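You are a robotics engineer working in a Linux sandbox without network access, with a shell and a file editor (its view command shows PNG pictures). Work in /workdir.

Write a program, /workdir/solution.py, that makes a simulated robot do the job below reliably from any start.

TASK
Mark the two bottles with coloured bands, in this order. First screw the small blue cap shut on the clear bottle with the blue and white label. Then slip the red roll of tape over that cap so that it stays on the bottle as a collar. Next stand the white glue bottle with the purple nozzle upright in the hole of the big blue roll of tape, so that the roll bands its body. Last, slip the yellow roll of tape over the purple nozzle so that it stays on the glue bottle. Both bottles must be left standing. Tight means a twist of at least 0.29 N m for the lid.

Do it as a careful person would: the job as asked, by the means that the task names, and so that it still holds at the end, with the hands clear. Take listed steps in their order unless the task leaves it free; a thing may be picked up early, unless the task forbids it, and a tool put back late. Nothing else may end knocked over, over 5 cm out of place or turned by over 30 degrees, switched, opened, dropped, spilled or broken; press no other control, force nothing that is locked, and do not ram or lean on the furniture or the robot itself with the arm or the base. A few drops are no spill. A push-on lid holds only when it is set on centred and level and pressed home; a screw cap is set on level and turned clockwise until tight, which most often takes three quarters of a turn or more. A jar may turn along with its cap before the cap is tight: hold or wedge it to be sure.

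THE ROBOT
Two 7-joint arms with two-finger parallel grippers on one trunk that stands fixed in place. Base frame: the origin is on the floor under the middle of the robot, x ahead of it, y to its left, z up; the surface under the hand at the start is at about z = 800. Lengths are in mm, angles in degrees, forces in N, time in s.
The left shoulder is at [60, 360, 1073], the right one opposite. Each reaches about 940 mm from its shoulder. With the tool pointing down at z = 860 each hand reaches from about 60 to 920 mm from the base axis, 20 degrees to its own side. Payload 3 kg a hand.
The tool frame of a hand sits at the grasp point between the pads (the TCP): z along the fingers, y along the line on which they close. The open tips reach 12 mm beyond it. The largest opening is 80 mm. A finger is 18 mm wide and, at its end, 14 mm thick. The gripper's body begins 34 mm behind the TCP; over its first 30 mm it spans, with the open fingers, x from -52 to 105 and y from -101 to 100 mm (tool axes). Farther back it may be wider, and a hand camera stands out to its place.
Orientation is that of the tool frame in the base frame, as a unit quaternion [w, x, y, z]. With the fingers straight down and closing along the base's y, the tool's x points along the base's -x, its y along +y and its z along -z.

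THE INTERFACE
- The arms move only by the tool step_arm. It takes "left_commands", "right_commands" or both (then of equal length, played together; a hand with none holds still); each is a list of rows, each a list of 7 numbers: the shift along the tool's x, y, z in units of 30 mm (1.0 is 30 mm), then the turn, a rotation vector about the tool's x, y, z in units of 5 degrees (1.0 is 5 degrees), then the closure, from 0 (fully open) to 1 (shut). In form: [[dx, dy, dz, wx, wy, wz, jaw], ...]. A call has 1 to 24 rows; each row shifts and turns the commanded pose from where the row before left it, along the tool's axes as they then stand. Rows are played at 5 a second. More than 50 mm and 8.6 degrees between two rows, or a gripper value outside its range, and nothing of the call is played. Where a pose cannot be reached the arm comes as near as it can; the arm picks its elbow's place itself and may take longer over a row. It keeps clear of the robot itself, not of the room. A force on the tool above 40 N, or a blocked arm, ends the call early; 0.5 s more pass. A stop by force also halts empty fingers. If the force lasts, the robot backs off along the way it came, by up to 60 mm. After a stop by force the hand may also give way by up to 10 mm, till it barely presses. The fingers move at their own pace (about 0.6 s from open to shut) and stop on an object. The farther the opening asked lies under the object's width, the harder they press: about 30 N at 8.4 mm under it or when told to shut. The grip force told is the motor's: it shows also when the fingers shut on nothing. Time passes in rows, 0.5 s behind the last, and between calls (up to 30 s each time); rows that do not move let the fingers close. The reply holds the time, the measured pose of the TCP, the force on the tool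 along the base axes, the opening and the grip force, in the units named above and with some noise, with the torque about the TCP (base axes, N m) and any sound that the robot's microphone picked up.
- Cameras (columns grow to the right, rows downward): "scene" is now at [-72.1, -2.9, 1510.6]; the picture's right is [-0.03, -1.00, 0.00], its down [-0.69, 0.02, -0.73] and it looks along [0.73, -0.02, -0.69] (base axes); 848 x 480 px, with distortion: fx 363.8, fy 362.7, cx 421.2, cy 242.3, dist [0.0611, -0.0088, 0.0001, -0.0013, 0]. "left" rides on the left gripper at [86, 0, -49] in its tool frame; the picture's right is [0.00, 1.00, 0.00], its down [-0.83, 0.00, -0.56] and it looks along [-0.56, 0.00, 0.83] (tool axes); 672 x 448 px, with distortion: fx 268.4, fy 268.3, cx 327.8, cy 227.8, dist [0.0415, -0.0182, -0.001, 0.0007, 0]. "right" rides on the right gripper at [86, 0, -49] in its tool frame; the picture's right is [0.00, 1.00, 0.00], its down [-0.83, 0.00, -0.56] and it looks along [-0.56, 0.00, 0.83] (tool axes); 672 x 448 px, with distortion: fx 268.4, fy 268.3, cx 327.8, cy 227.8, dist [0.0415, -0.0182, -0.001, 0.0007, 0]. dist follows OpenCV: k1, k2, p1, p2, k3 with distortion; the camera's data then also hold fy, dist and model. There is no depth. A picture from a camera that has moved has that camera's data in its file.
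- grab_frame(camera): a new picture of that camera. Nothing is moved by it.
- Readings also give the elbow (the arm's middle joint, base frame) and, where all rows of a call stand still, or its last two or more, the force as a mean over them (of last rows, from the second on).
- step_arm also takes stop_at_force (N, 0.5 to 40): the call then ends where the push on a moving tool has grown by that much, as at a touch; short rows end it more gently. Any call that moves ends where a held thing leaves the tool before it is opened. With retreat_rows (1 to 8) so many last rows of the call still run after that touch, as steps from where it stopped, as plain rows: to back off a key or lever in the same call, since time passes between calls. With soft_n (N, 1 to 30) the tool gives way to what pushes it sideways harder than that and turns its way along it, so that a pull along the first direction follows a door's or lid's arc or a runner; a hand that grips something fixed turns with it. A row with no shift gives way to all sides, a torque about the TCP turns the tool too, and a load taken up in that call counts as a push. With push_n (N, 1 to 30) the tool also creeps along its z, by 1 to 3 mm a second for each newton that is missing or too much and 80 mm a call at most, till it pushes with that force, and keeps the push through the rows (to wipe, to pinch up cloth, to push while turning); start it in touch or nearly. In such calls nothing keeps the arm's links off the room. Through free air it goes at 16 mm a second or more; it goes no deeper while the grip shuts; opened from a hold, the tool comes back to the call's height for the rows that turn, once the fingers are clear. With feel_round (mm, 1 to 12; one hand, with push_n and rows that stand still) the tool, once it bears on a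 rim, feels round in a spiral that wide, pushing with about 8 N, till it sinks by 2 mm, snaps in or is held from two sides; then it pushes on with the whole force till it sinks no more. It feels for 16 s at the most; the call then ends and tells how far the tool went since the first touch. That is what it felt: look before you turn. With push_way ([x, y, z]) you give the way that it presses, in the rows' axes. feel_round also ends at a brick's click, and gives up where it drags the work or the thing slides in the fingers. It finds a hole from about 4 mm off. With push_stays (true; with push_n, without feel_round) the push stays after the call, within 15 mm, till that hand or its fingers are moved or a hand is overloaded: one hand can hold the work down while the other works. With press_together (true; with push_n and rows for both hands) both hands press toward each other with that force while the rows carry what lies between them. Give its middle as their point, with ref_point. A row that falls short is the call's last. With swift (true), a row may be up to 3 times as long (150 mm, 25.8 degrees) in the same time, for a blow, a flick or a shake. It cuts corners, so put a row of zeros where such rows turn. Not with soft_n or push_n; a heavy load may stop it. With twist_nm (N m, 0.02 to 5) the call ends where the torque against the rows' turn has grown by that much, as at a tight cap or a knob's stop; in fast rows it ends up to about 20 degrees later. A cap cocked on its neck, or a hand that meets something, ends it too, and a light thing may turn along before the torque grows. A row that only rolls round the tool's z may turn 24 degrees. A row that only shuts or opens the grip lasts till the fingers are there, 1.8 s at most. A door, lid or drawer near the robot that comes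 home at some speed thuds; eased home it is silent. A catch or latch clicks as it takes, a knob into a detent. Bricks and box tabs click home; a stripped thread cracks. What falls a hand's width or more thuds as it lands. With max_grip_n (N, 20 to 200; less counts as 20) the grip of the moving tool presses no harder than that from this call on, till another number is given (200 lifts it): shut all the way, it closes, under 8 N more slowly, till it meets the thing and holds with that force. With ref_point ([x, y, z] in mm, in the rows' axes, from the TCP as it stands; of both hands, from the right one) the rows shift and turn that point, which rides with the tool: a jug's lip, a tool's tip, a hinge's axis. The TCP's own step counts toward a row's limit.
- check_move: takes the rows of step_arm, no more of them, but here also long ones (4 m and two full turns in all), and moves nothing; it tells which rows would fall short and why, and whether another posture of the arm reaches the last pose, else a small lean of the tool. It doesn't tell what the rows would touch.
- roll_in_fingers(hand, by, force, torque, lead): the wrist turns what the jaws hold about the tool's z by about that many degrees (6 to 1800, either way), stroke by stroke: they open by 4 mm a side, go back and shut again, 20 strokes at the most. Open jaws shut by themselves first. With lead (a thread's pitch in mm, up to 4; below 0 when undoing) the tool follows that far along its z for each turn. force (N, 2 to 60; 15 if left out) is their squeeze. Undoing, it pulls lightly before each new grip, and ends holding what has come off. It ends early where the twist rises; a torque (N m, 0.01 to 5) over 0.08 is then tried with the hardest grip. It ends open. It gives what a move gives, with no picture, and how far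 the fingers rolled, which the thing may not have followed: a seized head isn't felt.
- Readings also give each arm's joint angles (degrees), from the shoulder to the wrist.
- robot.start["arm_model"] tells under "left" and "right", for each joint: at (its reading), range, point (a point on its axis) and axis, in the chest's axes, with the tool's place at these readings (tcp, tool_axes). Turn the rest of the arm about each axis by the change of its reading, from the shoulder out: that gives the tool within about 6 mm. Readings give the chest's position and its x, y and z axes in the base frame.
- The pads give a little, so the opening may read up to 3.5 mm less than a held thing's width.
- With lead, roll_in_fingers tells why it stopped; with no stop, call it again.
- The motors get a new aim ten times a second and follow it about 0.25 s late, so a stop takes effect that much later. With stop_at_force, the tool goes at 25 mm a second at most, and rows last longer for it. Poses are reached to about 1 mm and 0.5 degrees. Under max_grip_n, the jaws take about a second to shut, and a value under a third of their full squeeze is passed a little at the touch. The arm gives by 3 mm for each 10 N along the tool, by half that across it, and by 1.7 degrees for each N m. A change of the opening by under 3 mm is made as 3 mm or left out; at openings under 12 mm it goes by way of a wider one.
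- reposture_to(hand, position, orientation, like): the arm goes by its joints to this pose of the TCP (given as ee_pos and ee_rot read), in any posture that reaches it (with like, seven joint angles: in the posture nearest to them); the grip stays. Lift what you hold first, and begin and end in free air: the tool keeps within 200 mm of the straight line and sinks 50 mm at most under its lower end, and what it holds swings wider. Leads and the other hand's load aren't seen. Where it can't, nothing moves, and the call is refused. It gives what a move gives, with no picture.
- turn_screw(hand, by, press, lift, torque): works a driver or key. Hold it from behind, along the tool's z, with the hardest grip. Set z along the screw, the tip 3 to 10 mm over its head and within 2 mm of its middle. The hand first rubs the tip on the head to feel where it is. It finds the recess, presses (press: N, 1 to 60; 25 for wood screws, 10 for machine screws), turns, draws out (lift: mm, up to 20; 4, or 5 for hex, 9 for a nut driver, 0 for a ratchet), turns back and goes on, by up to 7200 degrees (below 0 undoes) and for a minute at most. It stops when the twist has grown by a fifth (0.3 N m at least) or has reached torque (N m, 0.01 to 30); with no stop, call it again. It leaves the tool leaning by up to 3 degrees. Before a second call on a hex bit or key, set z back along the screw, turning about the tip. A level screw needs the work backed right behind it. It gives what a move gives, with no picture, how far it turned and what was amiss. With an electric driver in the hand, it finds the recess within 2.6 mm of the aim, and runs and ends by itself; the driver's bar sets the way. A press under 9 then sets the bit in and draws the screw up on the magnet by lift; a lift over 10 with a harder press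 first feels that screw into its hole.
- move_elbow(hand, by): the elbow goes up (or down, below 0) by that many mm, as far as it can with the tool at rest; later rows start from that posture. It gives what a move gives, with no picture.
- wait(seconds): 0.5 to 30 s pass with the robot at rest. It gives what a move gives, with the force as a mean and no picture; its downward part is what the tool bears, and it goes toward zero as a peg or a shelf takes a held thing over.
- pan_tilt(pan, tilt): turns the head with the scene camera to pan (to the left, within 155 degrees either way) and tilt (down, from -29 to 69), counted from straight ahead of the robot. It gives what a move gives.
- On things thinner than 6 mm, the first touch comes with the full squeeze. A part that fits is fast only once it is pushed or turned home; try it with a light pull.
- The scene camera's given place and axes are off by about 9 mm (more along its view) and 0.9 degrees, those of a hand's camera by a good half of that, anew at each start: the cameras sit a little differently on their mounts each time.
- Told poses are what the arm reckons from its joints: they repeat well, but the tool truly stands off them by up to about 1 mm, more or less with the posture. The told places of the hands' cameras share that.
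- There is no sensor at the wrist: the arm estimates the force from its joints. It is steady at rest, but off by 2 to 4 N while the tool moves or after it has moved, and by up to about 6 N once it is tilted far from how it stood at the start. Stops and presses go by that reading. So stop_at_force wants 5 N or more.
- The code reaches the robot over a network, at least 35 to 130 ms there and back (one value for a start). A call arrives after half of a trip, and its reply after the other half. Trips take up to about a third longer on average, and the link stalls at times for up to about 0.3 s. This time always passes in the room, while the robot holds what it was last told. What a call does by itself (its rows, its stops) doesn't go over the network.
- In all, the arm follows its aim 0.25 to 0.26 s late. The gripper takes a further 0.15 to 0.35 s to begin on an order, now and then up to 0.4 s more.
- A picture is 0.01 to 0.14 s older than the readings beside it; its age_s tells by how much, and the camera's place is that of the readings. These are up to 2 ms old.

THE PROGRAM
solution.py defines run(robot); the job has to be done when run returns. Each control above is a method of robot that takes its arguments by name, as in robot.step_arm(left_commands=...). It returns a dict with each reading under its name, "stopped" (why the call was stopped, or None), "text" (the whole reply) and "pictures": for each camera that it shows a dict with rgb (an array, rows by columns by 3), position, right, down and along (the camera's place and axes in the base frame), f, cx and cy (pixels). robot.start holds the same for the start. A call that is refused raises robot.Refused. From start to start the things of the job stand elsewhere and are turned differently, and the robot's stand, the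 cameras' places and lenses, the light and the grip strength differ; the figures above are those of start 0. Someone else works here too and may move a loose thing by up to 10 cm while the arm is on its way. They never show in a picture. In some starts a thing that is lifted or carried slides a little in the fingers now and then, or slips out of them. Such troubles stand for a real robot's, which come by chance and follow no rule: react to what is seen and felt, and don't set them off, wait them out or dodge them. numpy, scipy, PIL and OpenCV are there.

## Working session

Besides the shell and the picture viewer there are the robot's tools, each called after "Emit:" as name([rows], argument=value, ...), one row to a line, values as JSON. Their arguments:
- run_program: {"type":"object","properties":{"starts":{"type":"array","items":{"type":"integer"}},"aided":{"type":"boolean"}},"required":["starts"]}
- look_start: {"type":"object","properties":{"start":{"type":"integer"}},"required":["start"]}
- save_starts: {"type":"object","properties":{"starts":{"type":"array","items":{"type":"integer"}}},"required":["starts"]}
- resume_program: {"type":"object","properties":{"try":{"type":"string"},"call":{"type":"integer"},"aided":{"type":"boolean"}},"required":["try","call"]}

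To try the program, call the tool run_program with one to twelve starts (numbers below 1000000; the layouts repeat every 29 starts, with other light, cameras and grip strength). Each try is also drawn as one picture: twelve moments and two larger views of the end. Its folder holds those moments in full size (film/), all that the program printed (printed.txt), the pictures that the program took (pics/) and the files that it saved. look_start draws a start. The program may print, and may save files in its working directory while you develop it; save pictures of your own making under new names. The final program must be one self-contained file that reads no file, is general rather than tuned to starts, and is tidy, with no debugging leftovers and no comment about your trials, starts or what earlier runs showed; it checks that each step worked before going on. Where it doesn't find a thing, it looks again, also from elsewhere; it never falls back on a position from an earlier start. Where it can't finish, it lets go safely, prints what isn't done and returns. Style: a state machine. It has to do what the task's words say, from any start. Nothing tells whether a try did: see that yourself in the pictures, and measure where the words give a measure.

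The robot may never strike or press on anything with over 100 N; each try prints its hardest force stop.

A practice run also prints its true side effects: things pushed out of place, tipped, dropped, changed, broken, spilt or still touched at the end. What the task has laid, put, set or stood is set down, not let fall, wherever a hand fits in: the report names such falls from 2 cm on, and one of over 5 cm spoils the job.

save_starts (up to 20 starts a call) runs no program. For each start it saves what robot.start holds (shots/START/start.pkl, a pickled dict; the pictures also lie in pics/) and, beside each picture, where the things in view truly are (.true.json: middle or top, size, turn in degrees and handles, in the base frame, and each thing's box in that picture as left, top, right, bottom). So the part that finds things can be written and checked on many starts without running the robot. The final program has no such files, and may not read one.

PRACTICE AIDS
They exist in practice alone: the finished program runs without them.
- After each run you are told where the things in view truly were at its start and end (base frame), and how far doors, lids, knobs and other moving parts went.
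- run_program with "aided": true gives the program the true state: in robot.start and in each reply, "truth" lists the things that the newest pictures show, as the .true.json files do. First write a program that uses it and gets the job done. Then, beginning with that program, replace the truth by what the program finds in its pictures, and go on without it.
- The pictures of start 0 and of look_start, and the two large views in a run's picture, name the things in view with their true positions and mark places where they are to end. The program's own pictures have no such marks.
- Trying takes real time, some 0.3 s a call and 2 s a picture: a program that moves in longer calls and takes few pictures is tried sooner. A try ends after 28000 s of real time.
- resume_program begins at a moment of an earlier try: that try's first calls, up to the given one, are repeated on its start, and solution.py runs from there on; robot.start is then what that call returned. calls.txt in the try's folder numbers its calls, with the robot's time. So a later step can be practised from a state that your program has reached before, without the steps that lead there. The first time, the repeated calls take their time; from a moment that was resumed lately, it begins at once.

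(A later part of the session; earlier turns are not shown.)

View /workdir/v/a.png

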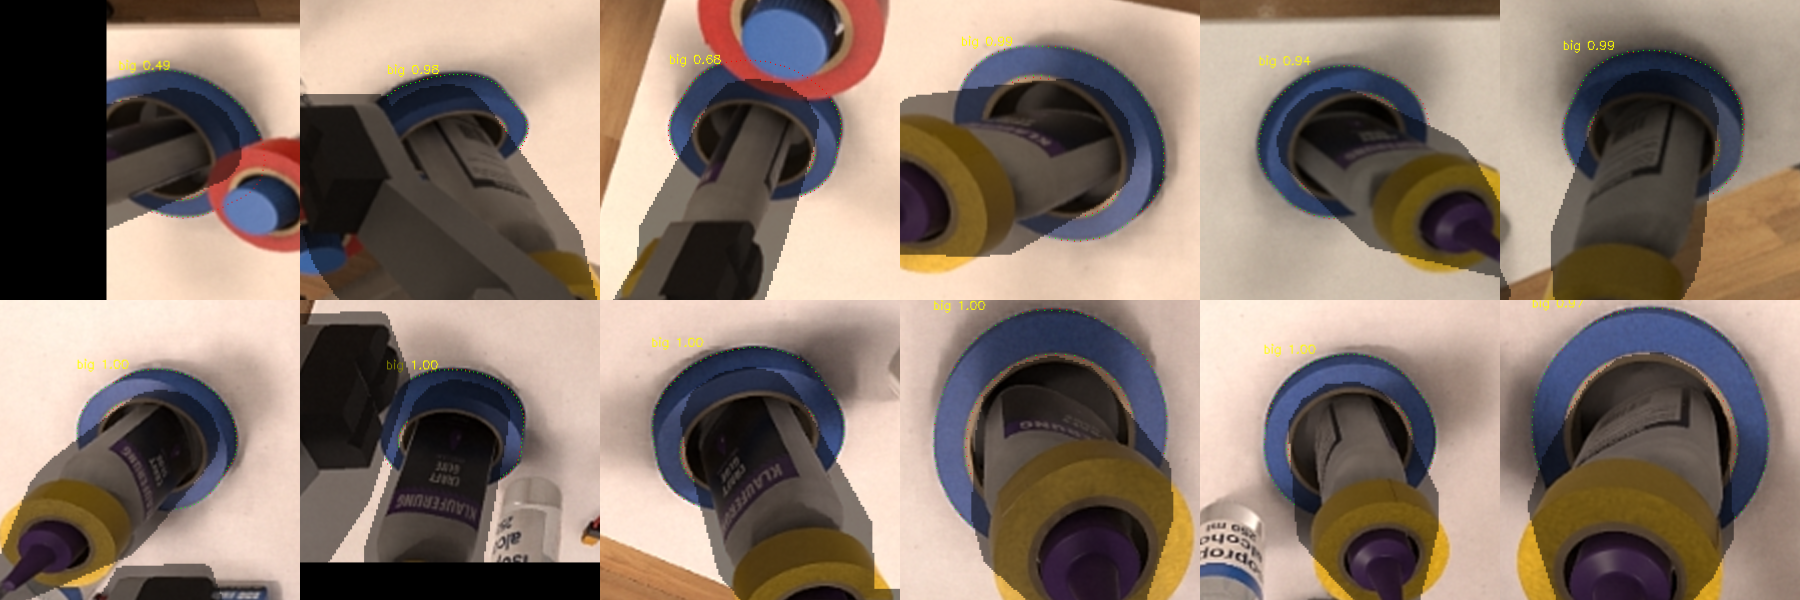

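Emit:
run_program(starts=[14,15,18,17,30,31,33,34,36,38,43,47], aided=true)

```text
start 14: the program ran to its end; ended at 496 s after 307 calls; force stops 0; side effects: none; picture: runs/019_start14/film.png
truly, at the start (base frame, mm): alcohol bottle middle [810.0, 172.0, 874.0], turned -11.0 degrees; insulating tape middle [664.0, 385.0, 809.0], turned 36.0 degrees; glue bottle middle [762.0, -107.0, 887.0], turned 179.0 degrees; masking tape middle [766.0, 44.0, 812.0], turned -132.0 degrees; insulating tape middle [840.0, -363.0, 809.0], turned 96.0 degrees; lid middle [720.0, 250.0, 808.0], turned -90.0 degrees
truly, at the end (base frame, mm): alcohol bottle middle [809.0, 172.0, 874.0], turned -19.0 degrees; insulating tape middle [809.0, 172.0, 930.0], turned 19.0 degrees; glue bottle middle [768.0, 45.0, 887.0], turned 179.0 degrees; masking tape middle [766.0, 44.0, 812.0], turned -132.0 degrees; insulating tape middle [769.0, 45.0, 930.0], turned 171.0 degrees; lid middle [809.0, 172.0, 944.0], turned -16.0 degrees; blue battery plug middle [935.0, 21.0, 804.0], turned 0.0 degrees; right tricopter motor middle [1010.0, -179.0, 822.0], turned to -0.0 degrees (shut 0.0, open 360.0); red lead of the blue battery middle [946.0, 74.0, 804.0]; black lead of the blue battery middle [956.0, 75.0, 803.0]; thin bamboo skewer middle [1049.0, -55.0, 809.0], turned 131.0 degrees; flight battery middle [935.0, 150.0, 814.0], turned -90.0 degrees; tricopter frame middle [1099.0, -305.0, 835.0], turned 180.0 degrees; printed servo horn middle [1047.0, -256.0, 803.0], turned 180.0 degrees; tail tricopter motor middle [977.0, -433.0, 866.0], turned to -0.0 degrees (shut 0.0, open 360.0)
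truly, parts that move: arming switch slides from 0 (shut) to 10 (open) mm: 0 at the start, 0 to 0 on the way, 0 at the end; pitch stick turns from -26 (shut) to 26 (open) degrees: 0 at the start, 0 to 0 on the way, 0 at the end; beeper switch slides from 0 (shut) to 10 (open) mm: 0 at the start, 0 to 0 on the way, 0 at the end; throttle stick turns from -26 (shut) to 26 (open) degrees: -26 at the start, -26 to -26 on the way, -26 at the end; radio power switch slides from 0 (shut) to 10 (open) mm: 0 at the start, 0 to 0 on the way, 0 at the end; tail tricopter motor turns from 0 (shut) to 360 (open) degrees: -0 at the start, -0 to -0 on the way, -0 at the end; right tricopter motor turns from 0 (shut) to 360 (open) degrees: -0 at the start, -0 to -0 on the way, -0 at the end; left tricopter motor turns from 0 (shut) to 360 (open) degrees: -0 at the start, -0 to -0 on the way, -0 at the end
END 0 496.1 307 {'cap', 'glue', 'yellow', 'red'} True

start 15: the program ran to its end; ended at 497 s after 295 calls; force stops 0; side effects: none; picture: runs/019_start15/film.png
truly, at the start (base frame, mm): alcohol bottle middle [791.0, 171.0, 874.0], turned -122.0 degrees; insulating tape middle [670.0, 382.0, 809.0], turned -29.0 degrees; glue bottle middle [850.0, -262.0, 887.0], turned 61.0 degrees; masking tape middle [797.0, 36.0, 812.0], turned 84.0 degrees; insulating tape middle [724.0, -342.0, 809.0], turned 146.0 degrees; lid middle [720.0, 250.0, 808.0], turned -90.0 degrees
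truly, at the end (base frame, mm): alcohol bottle middle [793.0, 172.0, 874.0], turned -131.0 degrees; insulating tape middle [793.0, 171.0, 930.0], turned -101.0 degrees; glue bottle middle [798.0, 36.0, 887.0], turned 91.0 degrees; masking tape middle [797.0, 36.0, 812.0], turned 84.0 degrees; insulating tape middle [798.0, 36.0, 930.0], turned 146.0 degrees; lid middle [793.0, 172.0, 944.0], turned -16.0 degrees; blue battery plug middle [935.0, 22.0, 804.0], turned 0.0 degrees; right tricopter motor middle [1010.0, -179.0, 822.0], turned to -0.0 degrees (shut 0.0, open 360.0); red lead of the blue battery middle [946.0, 75.0, 804.0]; black lead of the blue battery middle [956.0, 75.0, 803.0]; thin bamboo skewer middle [1049.0, -54.0, 809.0], turned 131.0 degrees; flight battery middle [935.0, 150.0, 814.0], turned -90.0 degrees; tricopter frame middle [1099.0, -304.0, 835.0], turned -180.0 degrees; printed servo horn middle [1047.0, -256.0, 803.0], turned 180.0 degrees; tail tricopter motor middle [977.0, -433.0, 866.0], turned to -0.0 degrees (shut 0.0, open 360.0)
truly, parts that move: arming switch slides from 0 (shut) to 10 (open) mm: 0 at the start, 0 to 0 on the way, 0 at the end; pitch stick turns from -26 (shut) to 26 (open) degrees: 0 at the start, 0 to 0 on the way, 0 at the end; beeper switch slides from 0 (shut) to 10 (open) mm: 0 at the start, 0 to 0 on the way, 0 at the end; throttle stick turns from -26 (shut) to 26 (open) degrees: -26 at the start, -26 to -26 on the way, -26 at the end; radio power switch slides from 0 (shut) to 10 (open) mm: 0 at the start, 0 to 0 on the way, 0 at the end; tail tricopter motor turns from 0 (shut) to 360 (open) degrees: -0 at the start, -0 to -0 on the way, -0 at the end; right tricopter motor turns from 0 (shut) to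 360 (open) degrees: -0 at the start, -0 to -0 on the way, -0 at the end; flight camera turns from 0 (shut) to 50 (open) degrees: 17 at the start, 17 to 17 on the way, 17 at the end
END 0 496.7 295 {'glue', 'cap', 'yellow', 'red'} True

start 18: the program ran to its end; ended at 443 s after 263 calls; force stops 0; side effects: none; picture: runs/019_start18/film.png
truly, at the start (base frame, mm): alcohol bottle middle [865.0, 92.0, 874.0], turned -120.0 degrees; insulating tape middle [716.0, 357.0, 809.0], turned 16.0 degrees; glue bottle middle [927.0, -307.0, 887.0], turned -9.0 degrees; masking tape middle [787.0, -112.0, 812.0], turned 13.0 degrees; insulating tape middle [770.0, -427.0, 809.0], turned 88.0 degrees; lid middle [770.0, 150.0, 808.0], turned -90.0 degrees
truly, at the end (base frame, mm): alcohol bottle middle [864.0, 92.0, 874.0], turned -130.0 degrees; insulating tape middle [864.0, 92.0, 930.0], turned 16.0 degrees; glue bottle middle [788.0, -112.0, 887.0], turned -68.0 degrees; masking tape middle [787.0, -112.0, 812.0], turned 13.0 degrees; insulating tape middle [789.0, -112.0, 930.0], turned 179.0 degrees; lid middle [864.0, 92.0, 944.0], turned 0.0 degrees; blue battery plug middle [985.0, -79.0, 804.0], turned 0.0 degrees; red lead of the blue battery middle [996.0, -26.0, 804.0]; black lead of the blue battery middle [1006.0, -25.0, 803.0]; flight battery middle [985.0, 50.0, 814.0], turned -90.0 degrees; right tricopter motor middle [1060.0, -279.0, 822.0], turned to -0.0 degrees (shut 0.0, open 360.0)
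truly, parts that move: beeper switch slides from 0 (shut) to 10 (open) mm: 0 at the start, 0 to 0 on the way, 0 at the end; arming switch slides from 0 (shut) to 10 (open) mm: 0 at the start, 0 to 0 on the way, 0 at the end; throttle stick turns from -26 (shut) to 26 (open) degrees: -26 at the start, -26 to -26 on the way, -26 at the end; pitch stick turns from -26 (shut) to 26 (open) degrees: 0 at the start, 0 to 0 on the way, 0 at the end; radio power switch slides from 0 (shut) to 10 (open) mm: 0 at the start, 0 to 0 on the way, 0 at the end; tail tricopter motor turns from 0 (shut) to 360 (open) degrees: -0 at the start, -0 to -0 on the way, -0 at the end; right tricopter motor turns from 0 (shut) to 360 (open) degrees: -0 at the start, -0 to -0 on the way, -0 at the end; flight camera turns from 0 (shut) to 50 (open) degrees: 17 at the start, 17 to 17 on the way, 17 at the end
END 0 443.3 263 {'yellow', 'cap', 'red', 'glue'} True

start 17: the program ran to its end; ended at 455 s after 265 calls; force stops 0; side effects: none; picture: runs/019_start17/film.png
truly, at the start (base frame, mm): alcohol bottle middle [815.0, 48.0, 874.0], turned -89.0 degrees; insulating tape middle [752.0, 533.0, 809.0], turned 88.0 degrees; glue bottle middle [732.0, -101.0, 887.0], turned -173.0 degrees; masking tape middle [718.0, 117.0, 812.0], turned 91.0 degrees; insulating tape middle [630.0, -433.0, 809.0], turned 109.0 degrees; lid middle [670.0, 250.0, 808.0], turned -90.0 degrees; right tricopter motor middle [960.0, -179.0, 822.0], turned to -0.0 degrees (shut 0.0, open 360.0)
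truly, at the end (base frame, mm): alcohol bottle middle [815.0, 49.0, 874.0], turned -93.0 degrees; insulating tape middle [815.0, 49.0, 931.0], turned -17.0 degrees; glue bottle middle [719.0, 119.0, 887.0], turned -172.0 degrees; masking tape middle [718.0, 117.0, 812.0], turned 91.0 degrees; insulating tape middle [719.0, 119.0, 930.0], turned -89.0 degrees; lid middle [815.0, 49.0, 944.0], turned -140.0 degrees; blue battery plug middle [885.0, 21.0, 804.0], turned 0.0 degrees; right tricopter motor middle [960.0, -179.0, 822.0], turned to -0.0 degrees (shut 0.0, open 360.0); red lead of the blue battery middle [896.0, 74.0, 804.0]; black lead of the blue battery middle [906.0, 75.0, 803.0]; thin bamboo skewer middle [999.0, -55.0, 809.0], turned 131.0 degrees; tricopter frame middle [1049.0, -305.0, 835.0], turned 180.0 degrees; printed servo horn middle [997.0, -256.0, 803.0], turned 180.0 degrees; flight battery middle [885.0, 150.0, 814.0], turned -90.0 degrees; tail tricopter motor middle [927.0, -433.0, 866.0], turned to -0.0 degrees (shut 0.0, open 360.0); white cable tie middle [1040.0, -128.0, 802.0], turned 130.0 degrees
truly, parts that move: right tricopter motor turns from 0 (shut) to 360 (open) degrees: -0 at the start, -0 to -0 on the way, -0 at the end; arming switch slides from 0 (shut) to 10 (open) mm: 0 at the start, 0 to 0 on the way, 0 at the end; beeper switch slides from 0 (shut) to 10 (open) mm: 0 at the start, 0 to 0 on the way, 0 at the end; pitch stick turns from -26 (shut) to 26 (open) degrees: 0 at the start, 0 to 0 on the way, 0 at the end; throttle stick turns from -26 (shut) to 26 (open) degrees: -26 at the start, -26 to -26 on the way, -26 at the end; radio power switch slides from 0 (shut) to 10 (open) mm: 0 at the start, 0 to 0 on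 the way, 0 at the end; flight camera turns from 0 (shut) to 50 (open) degrees: 17 at the start, 17 to 17 on the way, 17 at the end; front left motor turns from 0 (shut) to 360 (open) degrees: -0 at the start, -0 to -0 on the way, -0 at the end
END 0 455.2 265 {'glue', 'red', 'yellow', 'cap'} True

start 30: the program ran to its end; ended at 401 s after 232 calls; force stops 0; side effects: none; picture: runs/019_start30/film.png
truly, at the start (base frame, mm): alcohol bottle middle [622.0, 14.0, 874.0], turned 82.0 degrees; insulating tape middle [728.0, 436.0, 809.0], turned 150.0 degrees; glue bottle middle [602.0, -208.0, 887.0], turned 78.0 degrees; masking tape middle [755.0, 53.0, 812.0], turned -173.0 degrees; insulating tape middle [646.0, -550.0, 809.0], turned -177.0 degrees; lid middle [670.0, 150.0, 808.0], turned -90.0 degrees
truly, at the end (base frame, mm): alcohol bottle middle [621.0, 12.0, 874.0], turned 74.0 degrees; insulating tape middle [622.0, 13.0, 931.0], turned 121.0 degrees; glue bottle middle [757.0, 55.0, 887.0], turned 93.0 degrees; masking tape middle [755.0, 53.0, 812.0], turned -173.0 degrees; insulating tape middle [759.0, 55.0, 930.0], turned -45.0 degrees; lid middle [621.0, 12.0, 944.0], turned 16.0 degrees; blue battery plug middle [885.0, -78.0, 804.0], turned 0.0 degrees; red lead of the blue battery middle [896.0, -25.0, 804.0]; black lead of the blue battery middle [906.0, -25.0, 803.0]; flight battery middle [885.0, 50.0, 814.0], turned -90.0 degrees; right tricopter motor middle [960.0, -279.0, 822.0], turned to -0.0 degrees (shut 0.0, open 360.0); thin bamboo skewer middle [999.0, -154.0, 809.0], turned 131.0 degrees; front left propeller middle [1059.0, -43.0, 835.0], turned -90.0 degrees; front left motor middle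 [1059.0, -43.0, 827.0], turned to -0.0 degrees (shut 0.0, open 360.0); white cable tie middle [1040.0, -227.0, 802.0], turned 130.0 degrees; tricopter frame middle [1049.0, -404.0, 835.0], turned -180.0 degrees
truly, parts that move: beeper switch slides from 0 (shut) to 10 (open) mm: 0 at the start, 0 to 0 on the way, 0 at the end; arming switch slides from 0 (shut) to 10 (open) mm: 0 at the start, 0 to 0 on the way, 0 at the end; throttle stick turns from -26 (shut) to 26 (open) degrees: -26 at the start, -26 to -26 on the way, -26 at the end; pitch stick turns from -26 (shut) to 26 (open) degrees: 0 at the start, 0 to 0 on the way, 0 at the end; radio power switch slides from 0 (shut) to 10 (open) mm: 0 at the start, 0 to 0 on the way, 0 at the end; flight camera turns from 0 (shut) to 50 (open) degrees: 17 at the start, 17 to 17 on the way, 17 at the end; tail tricopter motor turns from 0 (shut) to 360 (open) degrees: -0 at the start, -0 to -0 on the way, -0 at the end; right tricopter motor turns from 0 (shut) to 360 (open) degrees: -0 at the start, -0 to -0 on the way, -0 at the end
END 0 401.3 232 {'cap', 'red', 'glue', 'yellow'} True

start 31: the program ran to its end; ended at 519 s after 331 calls; force stops 0; side effects: none; picture: runs/019_start31/film.png
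truly, at the start (base frame, mm): alcohol bottle middle [791.0, 36.0, 874.0], turned 118.0 degrees; insulating tape middle [714.0, 469.0, 809.0], turned -175.0 degrees; glue bottle middle [668.0, -214.0, 887.0], turned -134.0 degrees; masking tape middle [838.0, -241.0, 812.0], turned -124.0 degrees; insulating tape middle [666.0, -334.0, 809.0], turned 115.0 degrees; lid middle [720.0, 150.0, 808.0], turned -90.0 degrees
truly, at the end (base frame, mm): alcohol bottle middle [791.0, 35.0, 874.0], turned 112.0 degrees; insulating tape middle [790.0, 35.0, 931.0], turned -175.0 degrees; glue bottle middle [840.0, -241.0, 887.0], turned -130.0 degrees; masking tape middle [838.0, -241.0, 812.0], turned -124.0 degrees; insulating tape middle [841.0, -242.0, 930.0], turned -144.0 degrees; lid middle [791.0, 35.0, 944.0], turned 11.0 degrees; blue battery plug middle [935.0, -79.0, 804.0], turned 0.0 degrees; red lead of the blue battery middle [946.0, -26.0, 804.0]; black lead of the blue battery middle [956.0, -25.0, 803.0]; flight battery middle [935.0, 50.0, 814.0], turned -90.0 degrees; right tricopter motor middle [1010.0, -279.0, 822.0], turned to -0.0 degrees (shut 0.0, open 360.0); thin bamboo skewer middle [1049.0, -155.0, 809.0], turned 131.0 degrees
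truly, parts that move: beeper switch slides from 0 (shut) to 10 (open) mm: 0 at the start, 0 to 0 on the way, 0 at the end; arming switch slides from 0 (shut) to 10 (open) mm: 0 at the start, 0 to 0 on the way, 0 at the end; throttle stick turns from -26 (shut) to 26 (open) degrees: -26 at the start, -26 to -26 on the way, -26 at the end; pitch stick turns from -26 (shut) to 26 (open) degrees: 0 at the start, 0 to 0 on the way, 0 at the end; radio power switch slides from 0 (shut) to 10 (open) mm: 0 at the start, 0 to 0 on the way, 0 at the end; tail tricopter motor turns from 0 (shut) to 360 (open) degrees: -0 at the start, -0 to -0 on the way, -0 at the end; right tricopter motor turns from 0 (shut) to 360 (open) degrees: -0 at the start, -0 to -0 on the way, -0 at the end; left tricopter motor turns from 0 (shut) to 360 (open) degrees: -0 at the start, -0 to -0 on the way, -0 at the end
PLACE: the right hand did not arrive: stopped in row 5 (right hand): the held thing left the tool; the commanded pose is now the measured one
END 1 519.2 331 {'glue', 'cap', 'red', 'yellow'} True

start 33: the program ran to its end; ended at 462 s after 261 calls; force stops 0; side effects: none; picture: runs/019_start33/film.png
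truly, at the start (base frame, mm): alcohol bottle middle [709.0, -22.0, 874.0], turned 22.0 degrees; insulating tape middle [675.0, 423.0, 809.0], turned 11.0 degrees; glue bottle middle [667.0, -293.0, 887.0], turned 119.0 degrees; masking tape middle [838.0, -58.0, 812.0], turned 58.0 degrees; insulating tape middle [833.0, -273.0, 809.0], turned 104.0 degrees; lid middle [720.0, 200.0, 808.0], turned -90.0 degrees; arming switch middle [929.0, 320.0, 840.0], slid to 0.0 (shut 0.0, open 10.0)
truly, at the end (base frame, mm): alcohol bottle middle [711.0, -25.0, 874.0], turned 12.0 degrees; insulating tape middle [711.0, -25.0, 930.0], turned -79.0 degrees; glue bottle middle [840.0, -57.0, 887.0], turned 116.0 degrees; masking tape middle [838.0, -58.0, 812.0], turned 58.0 degrees; insulating tape middle [841.0, -57.0, 930.0], turned 170.0 degrees; lid middle [711.0, -25.0, 944.0], turned -62.0 degrees; blue battery plug middle [935.0, -28.0, 804.0], turned 0.0 degrees; red lead of the blue battery middle [946.0, 25.0, 804.0]; black lead of the blue battery middle [956.0, 25.0, 803.0]; right tricopter motor middle [1010.0, -229.0, 822.0], turned to -0.0 degrees (shut 0.0, open 360.0); flight battery middle [935.0, 100.0, 814.0], turned -90.0 degrees; thin bamboo skewer middle [1049.0, -104.0, 809.0], turned 131.0 degrees
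truly, parts that move: arming switch slides from 0 (shut) to 10 (open) mm: 0 at the start, 0 to 0 on the way, 0 at the end; beeper switch slides from 0 (shut) to 10 (open) mm: 0 at the start, 0 to 0 on the way, 0 at the end; pitch stick turns from -26 (shut) to 26 (open) degrees: 0 at the start, 0 to 0 on the way, 0 at the end; throttle stick turns from -26 (shut) to 26 (open) degrees: -26 at the start, -26 to -26 on the way, -26 at the end; radio power switch slides from 0 (shut) to 10 (open) mm: 0 at the start, 0 to 0 on the way, 0 at the end; tail tricopter motor turns from 0 (shut) to 360 (open) degrees: -0 at the start, -0 to -0 on the way, -0 at the end; right tricopter motor turns from 0 (shut) to 360 (open) degrees: -0 at the start, -0 to -0 on the way, -0 at the end; flight camera turns from 0 (shut) to 50 (open) degrees: 17 at the start, 17 to 17 on the way, 17 at the end
PLACE: the right hand did not arrive: stopped in row 9 (right hand): the held thing left the tool; the commanded pose is now the measured one
END 1 461.6 261 {'yellow', 'cap', 'glue', 'red'} True

start 34: the program ran to its end; ended at 1512 s after 785 calls; force stops 0; side effects: glue bottle tipped; picture: runs/019_start34/film.png
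truly, at the start (base frame, mm): alcohol bottle middle [634.0, 96.0, 874.0], turned -16.0 degrees; insulating tape middle [651.0, 407.0, 809.0], turned -145.0 degrees; glue bottle middle [641.0, -233.0, 887.0], turned 98.0 degrees; masking tape middle [755.0, -58.0, 812.0], turned -73.0 degrees; insulating tape middle [749.0, -399.0, 809.0], turned 84.0 degrees; lid middle [670.0, 200.0, 808.0], turned -90.0 degrees
truly, at the end (base frame, mm): alcohol bottle middle [634.0, 93.0, 874.0], turned -21.0 degrees; insulating tape middle [634.0, 94.0, 931.0], turned -156.0 degrees; glue bottle middle [791.0, -128.0, 846.0], turned 23.0 degrees; masking tape middle [763.0, -88.0, 812.0], turned -73.0 degrees; insulating tape middle [783.0, -315.0, 809.0], turned 75.0 degrees
truly, parts that move: arming switch slides from 0 (shut) to 10 (open) mm: 0 at the start, 0 to 0 on the way, 0 at the end; beeper switch slides from 0 (shut) to 10 (open) mm: 0 at the start, 0 to 0 on the way, 0 at the end; pitch stick turns from -26 (shut) to 26 (open) degrees: 0 at the start, 0 to 0 on the way, 0 at the end; throttle stick turns from -26 (shut) to 26 (open) degrees: -26 at the start, -26 to -26 on the way, -26 at the end; radio power switch slides from 0 (shut) to 10 (open) mm: 0 at the start, 0 to 0 on the way, 0 at the end; flight camera turns from 0 (shut) to 50 (open) degrees: 17 at the start, 17 to 17 on the way, 17 at the end; tail tricopter motor turns from 0 (shut) to 360 (open) degrees: -0 at the start, -0 to -0 on the way, -0 at the end; right tricopter motor turns from 0 (shut) to 360 (open) degrees: -0 at the start, -0 to -0 on the way, -0 at the end
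PLACE: the yellow roll does not go home
PLACE: the right hand did not arrive: stopped in row 9 (right hand): the held thing left the tool; the commanded pose is now the measured one
SURVEY: the glue bottle is not to be seen
SURVEY: the glue bottle is not to be seen
SURVEY: the glue bottle is not to be seen
SURVEY: the glue bottle is not to be seen
SURVEY: the glue bottle is not to be seen
SURVEY: the glue bottle is not to be seen
SURVEY: the glue bottle is not to be seen
SURVEY: the glue bottle is not to be seen
SURVEY: the glue bottle is not to be seen
Not done: putting the yellow roll in its place
END 11 1511.5 785 {'red', 'glue', 'cap'} True

start 36: the program ran to its end; ended at 370 s after 219 calls; force stops 0; side effects: none; picture: runs/019_start36/film.png
truly, at the start (base frame, mm): alcohol bottle middle [681.0, 52.0, 874.0], turned 77.0 degrees; insulating tape middle [738.0, 504.0, 809.0], turned 32.0 degrees; glue bottle middle [630.0, -227.0, 887.0], turned 76.0 degrees; masking tape middle [634.0, -76.0, 812.0], turned 122.0 degrees; insulating tape middle [780.0, -282.0, 809.0], turned 66.0 degrees; lid middle [670.0, 200.0, 808.0], turned -90.0 degrees; arming switch middle [879.0, 320.0, 840.0], slid to 0.0 (shut 0.0, open 10.0)
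truly, at the end (base frame, mm): alcohol bottle middle [681.0, 51.0, 874.0], turned 74.0 degrees; insulating tape middle [681.0, 51.0, 931.0], turned 1.0 degrees; glue bottle middle [632.0, -75.0, 887.0], turned 77.0 degrees; masking tape middle [634.0, -76.0, 812.0], turned 122.0 degrees; insulating tape middle [632.0, -75.0, 930.0], turned 82.0 degrees; lid middle [681.0, 51.0, 944.0], turned 4.0 degrees; blue battery plug middle [885.0, -28.0, 804.0], turned 0.0 degrees; red lead of the blue battery middle [896.0, 25.0, 804.0]; black lead of the blue battery middle [906.0, 25.0, 803.0]; right tricopter motor middle [960.0, -229.0, 822.0], turned to -0.0 degrees (shut 0.0, open 360.0); flight battery middle [885.0, 100.0, 814.0], turned -90.0 degrees; thin bamboo skewer middle [999.0, -104.0, 809.0], turned 131.0 degrees; tricopter frame middle [1049.0, -354.0, 835.0], turned -180.0 degrees; printed servo horn middle [997.0, -306.0, 803.0], turned 180.0 degrees; white cable tie middle [1040.0, -177.0, 802.0], turned 130.0 degrees; front left propeller middle [1059.0, 7.0, 835.0], turned -90.0 degrees
truly, parts that move: arming switch slides from 0 (shut) to 10 (open) mm: 0 at the start, 0 to 0 on the way, 0 at the end; beeper switch slides from 0 (shut) to 10 (open) mm: 0 at the start, 0 to 0 on the way, 0 at the end; pitch stick turns from -26 (shut) to 26 (open) degrees: 0 at the start, 0 to 0 on the way, 0 at the end; throttle stick turns from -26 (shut) to 26 (open) degrees: -26 at the start, -26 to -26 on the way, -26 at the end; radio power switch slides from 0 (shut) to 10 (open) mm: 0 at the start, 0 to 0 on the way, 0 at the end; flight camera turns from 0 (shut) to 50 (open) degrees: 17 at the start, 17 to 17 on the way, 17 at the end; tail tricopter motor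 turns from 0 (shut) to 360 (open) degrees: -0 at the start, -0 to -0 on the way, -0 at the end; right tricopter motor turns from 0 (shut) to 360 (open) degrees: -0 at the start, -0 to -0 on the way, -0 at the end
END 0 370.1 219 {'glue', 'cap', 'yellow', 'red'} True

start 38: the program ran to its end; ended at 438 s after 264 calls; force stops 0; side effects: none; picture: runs/019_start38/film.png
truly, at the start (base frame, mm): alcohol bottle middle [788.0, 103.0, 874.0], turned -80.0 degrees; insulating tape middle [840.0, 216.0, 809.0], turned -58.0 degrees; glue bottle middle [685.0, -249.0, 887.0], turned 20.0 degrees; masking tape middle [790.0, -34.0, 812.0], turned 36.0 degrees; insulating tape middle [773.0, -493.0, 809.0], turned 171.0 degrees
truly, at the end (base frame, mm): alcohol bottle middle [789.0, 103.0, 874.0], turned -88.0 degrees; insulating tape middle [789.0, 103.0, 931.0], turned -44.0 degrees; glue bottle middle [793.0, -32.0, 887.0], turned 20.0 degrees; masking tape middle [790.0, -34.0, 812.0], turned 36.0 degrees; insulating tape middle [793.0, -34.0, 930.0], turned -175.0 degrees; lid middle [789.0, 103.0, 944.0], turned 3.0 degrees; blue battery plug middle [935.0, -28.0, 804.0], turned 0.0 degrees; red lead of the blue battery middle [946.0, 25.0, 804.0]; black lead of the blue battery middle [956.0, 25.0, 803.0]; right tricopter motor middle [1010.0, -229.0, 822.0], turned to -0.0 degrees (shut 0.0, open 360.0); flight battery middle [935.0, 100.0, 814.0], turned -90.0 degrees; thin bamboo skewer middle [1049.0, -104.0, 809.0], turned 131.0 degrees
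truly, parts that move: arming switch slides from 0 (shut) to 10 (open) mm: 0 at the start, 0 to 0 on the way, 0 at the end; beeper switch slides from 0 (shut) to 10 (open) mm: 0 at the start, 0 to 0 on the way, 0 at the end; pitch stick turns from -26 (shut) to 26 (open) degrees: 0 at the start, 0 to 0 on the way, 0 at the end; throttle stick turns from -26 (shut) to 26 (open) degrees: -26 at the start, -26 to -26 on the way, -26 at the end; radio power switch slides from 0 (shut) to 10 (open) mm: 0 at the start, 0 to 0 on the way, 0 at the end; tail tricopter motor turns from 0 (shut) to 360 (open) degrees: -0 at the start, -0 to -0 on the way, -0 at the end; right tricopter motor turns from 0 (shut) to 360 (open) degrees: -0 at the start, -0 to -0 on the way, -0 at the end; left tricopter motor turns from 0 (shut) to 360 (open) degrees: -0 at the start, -0 to -0 on the way, -0 at the end
END 0 438.4 264 {'yellow', 'cap', 'red', 'glue'} True

start 43: the program ran to its end; ended at 479 s after 292 calls; force stops 0; side effects: none; picture: runs/019_start43/film.png
truly, at the start (base frame, mm): alcohol bottle middle [810.0, 172.0, 874.0], turned -11.0 degrees; insulating tape middle [664.0, 385.0, 809.0], turned 36.0 degrees; glue bottle middle [762.0, -107.0, 887.0], turned 179.0 degrees; masking tape middle [766.0, 44.0, 812.0], turned -132.0 degrees; insulating tape middle [840.0, -363.0, 809.0], turned 96.0 degrees; lid middle [720.0, 250.0, 808.0], turned -90.0 degrees
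truly, at the end (base frame, mm): alcohol bottle middle [811.0, 172.0, 874.0], turned -21.0 degrees; insulating tape middle [811.0, 173.0, 931.0], turned 21.0 degrees; glue bottle middle [768.0, 45.0, 887.0], turned 179.0 degrees; masking tape middle [766.0, 44.0, 812.0], turned -132.0 degrees; insulating tape middle [768.0, 44.0, 930.0], turned 171.0 degrees; lid middle [811.0, 172.0, 944.0], turned -12.0 degrees; blue battery plug middle [935.0, 22.0, 804.0], turned 0.0 degrees; right tricopter motor middle [1010.0, -179.0, 822.0], turned to -0.0 degrees (shut 0.0, open 360.0); red lead of the blue battery middle [946.0, 75.0, 804.0]; black lead of the blue battery middle [956.0, 75.0, 803.0]; thin bamboo skewer middle [1049.0, -54.0, 809.0], turned 131.0 degrees; flight battery middle [935.0, 150.0, 814.0], turned -90.0 degrees; tricopter frame middle [1099.0, -304.0, 835.0], turned -180.0 degrees; printed servo horn middle [1047.0, -256.0, 803.0], turned 180.0 degrees; tail tricopter motor middle [977.0, -433.0, 866.0], turned to -0.0 degrees (shut 0.0, open 360.0)
truly, parts that move: arming switch slides from 0 (shut) to 10 (open) mm: 0 at the start, 0 to 0 on the way, 0 at the end; pitch stick turns from -26 (shut) to 26 (open) degrees: 0 at the start, 0 to 0 on the way, 0 at the end; beeper switch slides from 0 (shut) to 10 (open) mm: 0 at the start, 0 to 0 on the way, 0 at the end; throttle stick turns from -26 (shut) to 26 (open) degrees: -26 at the start, -26 to -26 on the way, -26 at the end; radio power switch slides from 0 (shut) to 10 (open) mm: 0 at the start, 0 to 0 on the way, 0 at the end; tail tricopter motor turns from 0 (shut) to 360 (open) degrees: -0 at the start, -0 to -0 on the way, -0 at the end; right tricopter motor turns from 0 (shut) to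 360 (open) degrees: -0 at the start, -0 to -0 on the way, -0 at the end; flight camera turns from 0 (shut) to 50 (open) degrees: 17 at the start, 17 to 17 on the way, 17 at the end
END 0 479.1 292 {'yellow', 'red', 'cap', 'glue'} True

start 47: the program ran to its end; ended at 482 s after 297 calls; force stops 0; side effects: none; picture: runs/019_start47/film.png
truly, at the start (base frame, mm): alcohol bottle middle [865.0, 92.0, 874.0], turned -120.0 degrees; insulating tape middle [716.0, 357.0, 809.0], turned 16.0 degrees; glue bottle middle [927.0, -307.0, 887.0], turned -9.0 degrees; masking tape middle [787.0, -112.0, 812.0], turned 13.0 degrees; insulating tape middle [770.0, -427.0, 809.0], turned 88.0 degrees; lid middle [770.0, 150.0, 808.0], turned -90.0 degrees
truly, at the end (base frame, mm): alcohol bottle middle [866.0, 93.0, 874.0], turned -129.0 degrees; insulating tape middle [865.0, 93.0, 930.0], turned 16.0 degrees; glue bottle middle [786.0, -114.0, 887.0], turned -69.0 degrees; masking tape middle [787.0, -112.0, 812.0], turned 13.0 degrees; insulating tape middle [786.0, -113.0, 930.0], turned 178.0 degrees; lid middle [866.0, 93.0, 944.0], turned -14.0 degrees; blue battery plug middle [985.0, -79.0, 804.0], turned 0.0 degrees; red lead of the blue battery middle [996.0, -26.0, 804.0]; black lead of the blue battery middle [1006.0, -25.0, 803.0]; flight battery middle [985.0, 50.0, 814.0], turned -90.0 degrees; right tricopter motor middle [1060.0, -279.0, 822.0], turned to -0.0 degrees (shut 0.0, open 360.0)
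truly, parts that move: beeper switch slides from 0 (shut) to 10 (open) mm: 0 at the start, 0 to 0 on the way, 0 at the end; arming switch slides from 0 (shut) to 10 (open) mm: 0 at the start, 0 to 0 on the way, 0 at the end; throttle stick turns from -26 (shut) to 26 (open) degrees: -26 at the start, -26 to -26 on the way, -26 at the end; pitch stick turns from -26 (shut) to 26 (open) degrees: 0 at the start, 0 to 0 on the way, 0 at the end; radio power switch slides from 0 (shut) to 10 (open) mm: 0 at the start, 0 to 0 on the way, 0 at the end; tail tricopter motor turns from 0 (shut) to 360 (open) degrees: -0 at the start, -0 to -0 on the way, -0 at the end; right tricopter motor turns from 0 (shut) to 360 (open) degrees: -0 at the start, -0 to -0 on the way, -0 at the end; flight camera turns from 0 (shut) to 50 (open) degrees: 17 at the start, 17 to 17 on the way, 17 at the end
END 0 481.8 297 {'cap', 'yellow', 'red', 'glue'} True
```

```bash
cd /workdir; python3 dev/sum.py 019 | grep -v "not to be seen\|missing glue"; awk '/plan glue/{p=1} p' runs/019_start34/log.txt | cut -c1-170 | head -75
```

```text
== 019_start14
   #198 find red off 84.3 worth 1.00 err [ 2.2 -1.1]
   #200 find red off 83.6 worth 0.99 err [ 1.6 -0.7]
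   hops 7 twists ['0.478'] END 0 496.1 307 {'cap', 'glue', 'yellow', 'red'} True
== 019_start15
   #184 find red off 53.1 worth 0.97 err [-0.3  0. ]
   #186 find red off 53.2 worth 1.00 err [-0.6  0.4]
   hops 6 twists ['0.445'] END 0 496.7 295 {'glue', 'cap', 'yellow', 'red'} True
== 019_start17
   hops 6 twists ['0.377'] END 0 455.2 265 {'glue', 'red', 'yellow', 'cap'} True
== 019_start18
   hops 6 twists ['0.533'] END 0 443.3 263 {'yellow', 'cap', 'red', 'glue'} True
== 019_start30
   hops 9 twists ['0.394'] END 0 401.3 232 {'cap', 'red', 'glue', 'yellow'} True
== 019_start31
    #47 HELD cap true-believed [-0.9 -0.1 -2.1] tilt 1 w 26.6
    #48 held cap seen-guess [ 1.2 -0.4 -2.2] tilt 0.7 grip 26.7 w 26.6 #48 SLID, lean now 16.4
    #221 HELD glue true-believed [ 1.4 -0.1 -2. ] tilt 0 w 29.2
   PLACE: the right h  row 5 (right h): the he |  #243 HELD yellow true-believed [ -1. 3.5 -88.2] tilt 0 w 11.2  #243 stop at [666.4, -332.7, 903.9] 
   hops 6 twists ['0.520'] END 1 519.2 331 {'glue', 'cap', 'red', 'yellow'} True
== 019_start33
   PLACE: the right h  row 9 (right h): the he |  #172 HELD yellow true-believed [ -15.4 -12.1 -172.5] tilt 0 w 9.0  #172 stop at [831.9, -271.9, 988.2] 
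   hops 4 twists ['0.454'] END 1 461.6 261 {'yellow', 'cap', 'glue', 'red'} True
== 019_start34
   #124 find red off 73.9 worth 0.99 err [-0.1 -1.2]
   #126 find red off 73.7 worth 0.90 err [-0.3 -0.9]
   PLACE: the yellow roll does not go home |  #207 stop at [752.6, -64.1, 979.2]   #209 stop at [758.8, -62.5, 966.0]   #211 stop at [750.0, -57.9, 966.2] 
   PLACE: the right h  row 9 (right h): the he |  #214 HELD yellow true-believed [-0.3 1.3 0.4] tilt 1 w 61.0  #215 HELD yellow true-believed [ 10.4 31.6 -78.9] tilt 0 w 51.0  #21
   hops 12 twists ['0.355'] END 11 1511.5 785 {'red', 'glue', 'cap'} True
== 019_start36
   hops 4 twists ['0.465'] END 0 370.1 219 {'glue', 'cap', 'yellow', 'red'} True
== 019_start38
   hops 6 twists ['0.366'] END 0 438.4 264 {'yellow', 'cap', 'red', 'glue'} True
== 019_start43
   hops 6 twists ['0.395'] END 0 479.1 292 {'yellow', 'red', 'cap', 'glue'} True
== 019_start47
   hops 6 twists ['0.376'] END 0 481.8 297 {'cap', 'yellow', 'red', 'glue'} True
    plan glue None ('right', '([ 641.8 -233.8  947. ] yaw 45 lean 0)')
    #156 find glue off 1.0 worth 0.92 err [-0.1 -1.1]
    #158 find glue off 0.3 worth 0.93 err [-0.3 -1.3]
    #164 held glue seen-guess [-0.5 -0.2 -0.7] tilt 0.4 grip 0.0 w 55.8
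    #166 held glue seen-guess [ 0.7  0.1 -0.7] tilt 0.7 grip 33.7 w 29.1
#166 t=292 PLACE
      #167 HELD glue true-believed [0.8 0.7 0.1] tilt 0 w 29.1
    #168 held glue seen-guess [0.3 0.4 0.5] tilt 0.7 grip 34.4 w 29.1
    #168 find big off 0.5 worth 0.83 err [ 0.3 -0.8]
    #170 held glue seen-guess [-0.  -0.1  0.7] tilt 1.3 grip 33.3 w 29.1
    #170 find big off 0.8 worth 0.72 err [ 0.9 -0.4]
      #172 stop at [755.2, -58.6, 969.6] 
      #174 stop at [754.0, -61.0, 951.3] 
      #175 TRUE glue [755. -60. 892.] -> [754. -61. 887.] tilt 0
#176 t=309 VERIFY
    #180 find big off 1.3 worth 0.78 err [1.1 0.1]
#180 t=313 FETCH
    plan yellow None ('right', '([ 750.2 -400.1  816. ] yaw 30 lean 0)')
    #184 find yellow off 0.6 worth 0.97 err [ 0.7 -0.8]
    #186 find yellow off 0.3 worth 0.98 err [ 0.4 -0.8]
    #192 held yellow seen-guess [-0.2  0.3  0.3] tilt 0.2 grip 0.0 w 80.1
    #194 held yellow seen-guess [ 0.1 -0.1  0.2] tilt 0.1 grip 34.6 w 61.0
#194 t=329 PLACE
      #195 HELD yellow true-believed [-1.4 -0.5 -0.2] tilt 0 w 61.0
    #197 held yellow seen-guess [-0.9  0.1  0.3] tilt 0.5 grip 33.5 w 61.0
    #197 find glue off 3.2 worth 0.88 err [ 2.1 -0.9]
    #199 held yellow seen-guess [-0.7  0.4  0.2] tilt 0.2 grip 33.2 w 61.0
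    #199 find glue off 0.7 worth 0.57 err [ 1.9 -1.6]
      #201 stop at [755.3, -62.6, 969.4] 
      #203 stop at [757.6, -66.7, 965.9] 
      #205 stop at [753.9, -59.1, 989.7] 
      #207 stop at [752.6, -64.1, 979.2] 
      #209 stop at [758.8, -62.5, 966.0] 
      #211 stop at [750.0, -57.9, 966.2] 
PLACE: the yellow roll does not go home
#212 t=368 RECOVER
#213 t=370 PLACE
      #214 TRUE glue [754. -61. 887.] -> [ 791. -128.  846.] tilt 90
      #214 TRUE big [755. -58. 812.] -> [763. -88. 812.] tilt 0
      #214 HELD yellow true-believed [-0.3  1.3  0.4] tilt 1 w 61.0
      #215 HELD yellow true-believed [ 10.4  31.6 -78.9] tilt 0 w 51.0
      #215 stop at [771.8, -345.9, 894.8] stopped in row 9 (right hand): the held thing left the tool; the commanded pose is now the measured one
PLACE: the right hand did not arrive: stopped in row 9 (right hand): the held thing left the tool; the commanded pose is now the measured one
#215 t=378 RECOVER
#218 t=385 SURVEY
    found {'cap': (3, 0.67), 'capped': (6, 0.97), 'collared': (7, 4.49), 'yellow': (9, 7.65)}
    placed {'red', 'glue', 'cap'} missing glue
    found {'cap': (4, 0.95), 'capped': (13, 1.91), 'collared': (16, 9.55), 'yellow': (17, 15.58)}
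    placed {'red', 'glue', 'cap'} missing glue
SURVEY: the glue bottle is not to be seen
#279 t=488 RECOVER
#281 t=507 SURVEY
    found {'cap': (3, 0.77), 'capped': (5, 0.83), 'collared': (7, 4.55), 'yellow': (9, 7.66)}
    placed {'red', 'glue', 'cap'} missing glue
    found {'cap': (4, 0.97), 'capped': (12, 1.68), 'collared': (16, 9.59), 'yellow': (18, 15.63)}
    placed {'red', 'glue', 'cap'} missing glue
SURVEY: the glue bottle is not to be seen
#342 t=615 RECOVER
#344 t=633 SURVEY
    found {'cap': (2, 0.63), 'capped': (6, 0.98), 'collared': (7, 4.58), 'yellow': (9, 7.76)}
    placed {'red', 'glue', 'cap'} missing glue
    found {'cap': (3, 1.04), 'capped': (13, 1.84), 'collared': (16, 9.64), 'yellow': (18, 15.79)}
    placed {'red', 'glue', 'cap'} missing glue
SURVEY: the glue bottle is not to be seen
#405 t=739 RECOVER
#407 t=758 SURVEY
    found {'cap': (3, 1.2), 'capped': (6, 1.0), 'collared': (7, 4.54), 'yellow': (9, 7.65)}
    placed {'red', 'glue', 'cap'} missing glue
    found {'cap': (5, 1.72), 'capped': (13, 1.97), 'collared': (16, 9.51), 'yellow': (17, 15.59)}
    placed {'red', 'glue', 'cap'} missing glue
SURVEY: the glue bottle is not to be seen
#468 t=865 RECOVER
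#470 t=882 SURVEY
    found {'cap': (3, 0.88), 'capped': (6, 1.01), 'collared': (7, 4.59), 'yellow': (9, 7.74)}
    placed {'red', 'glue', 'cap'} missing glue
```

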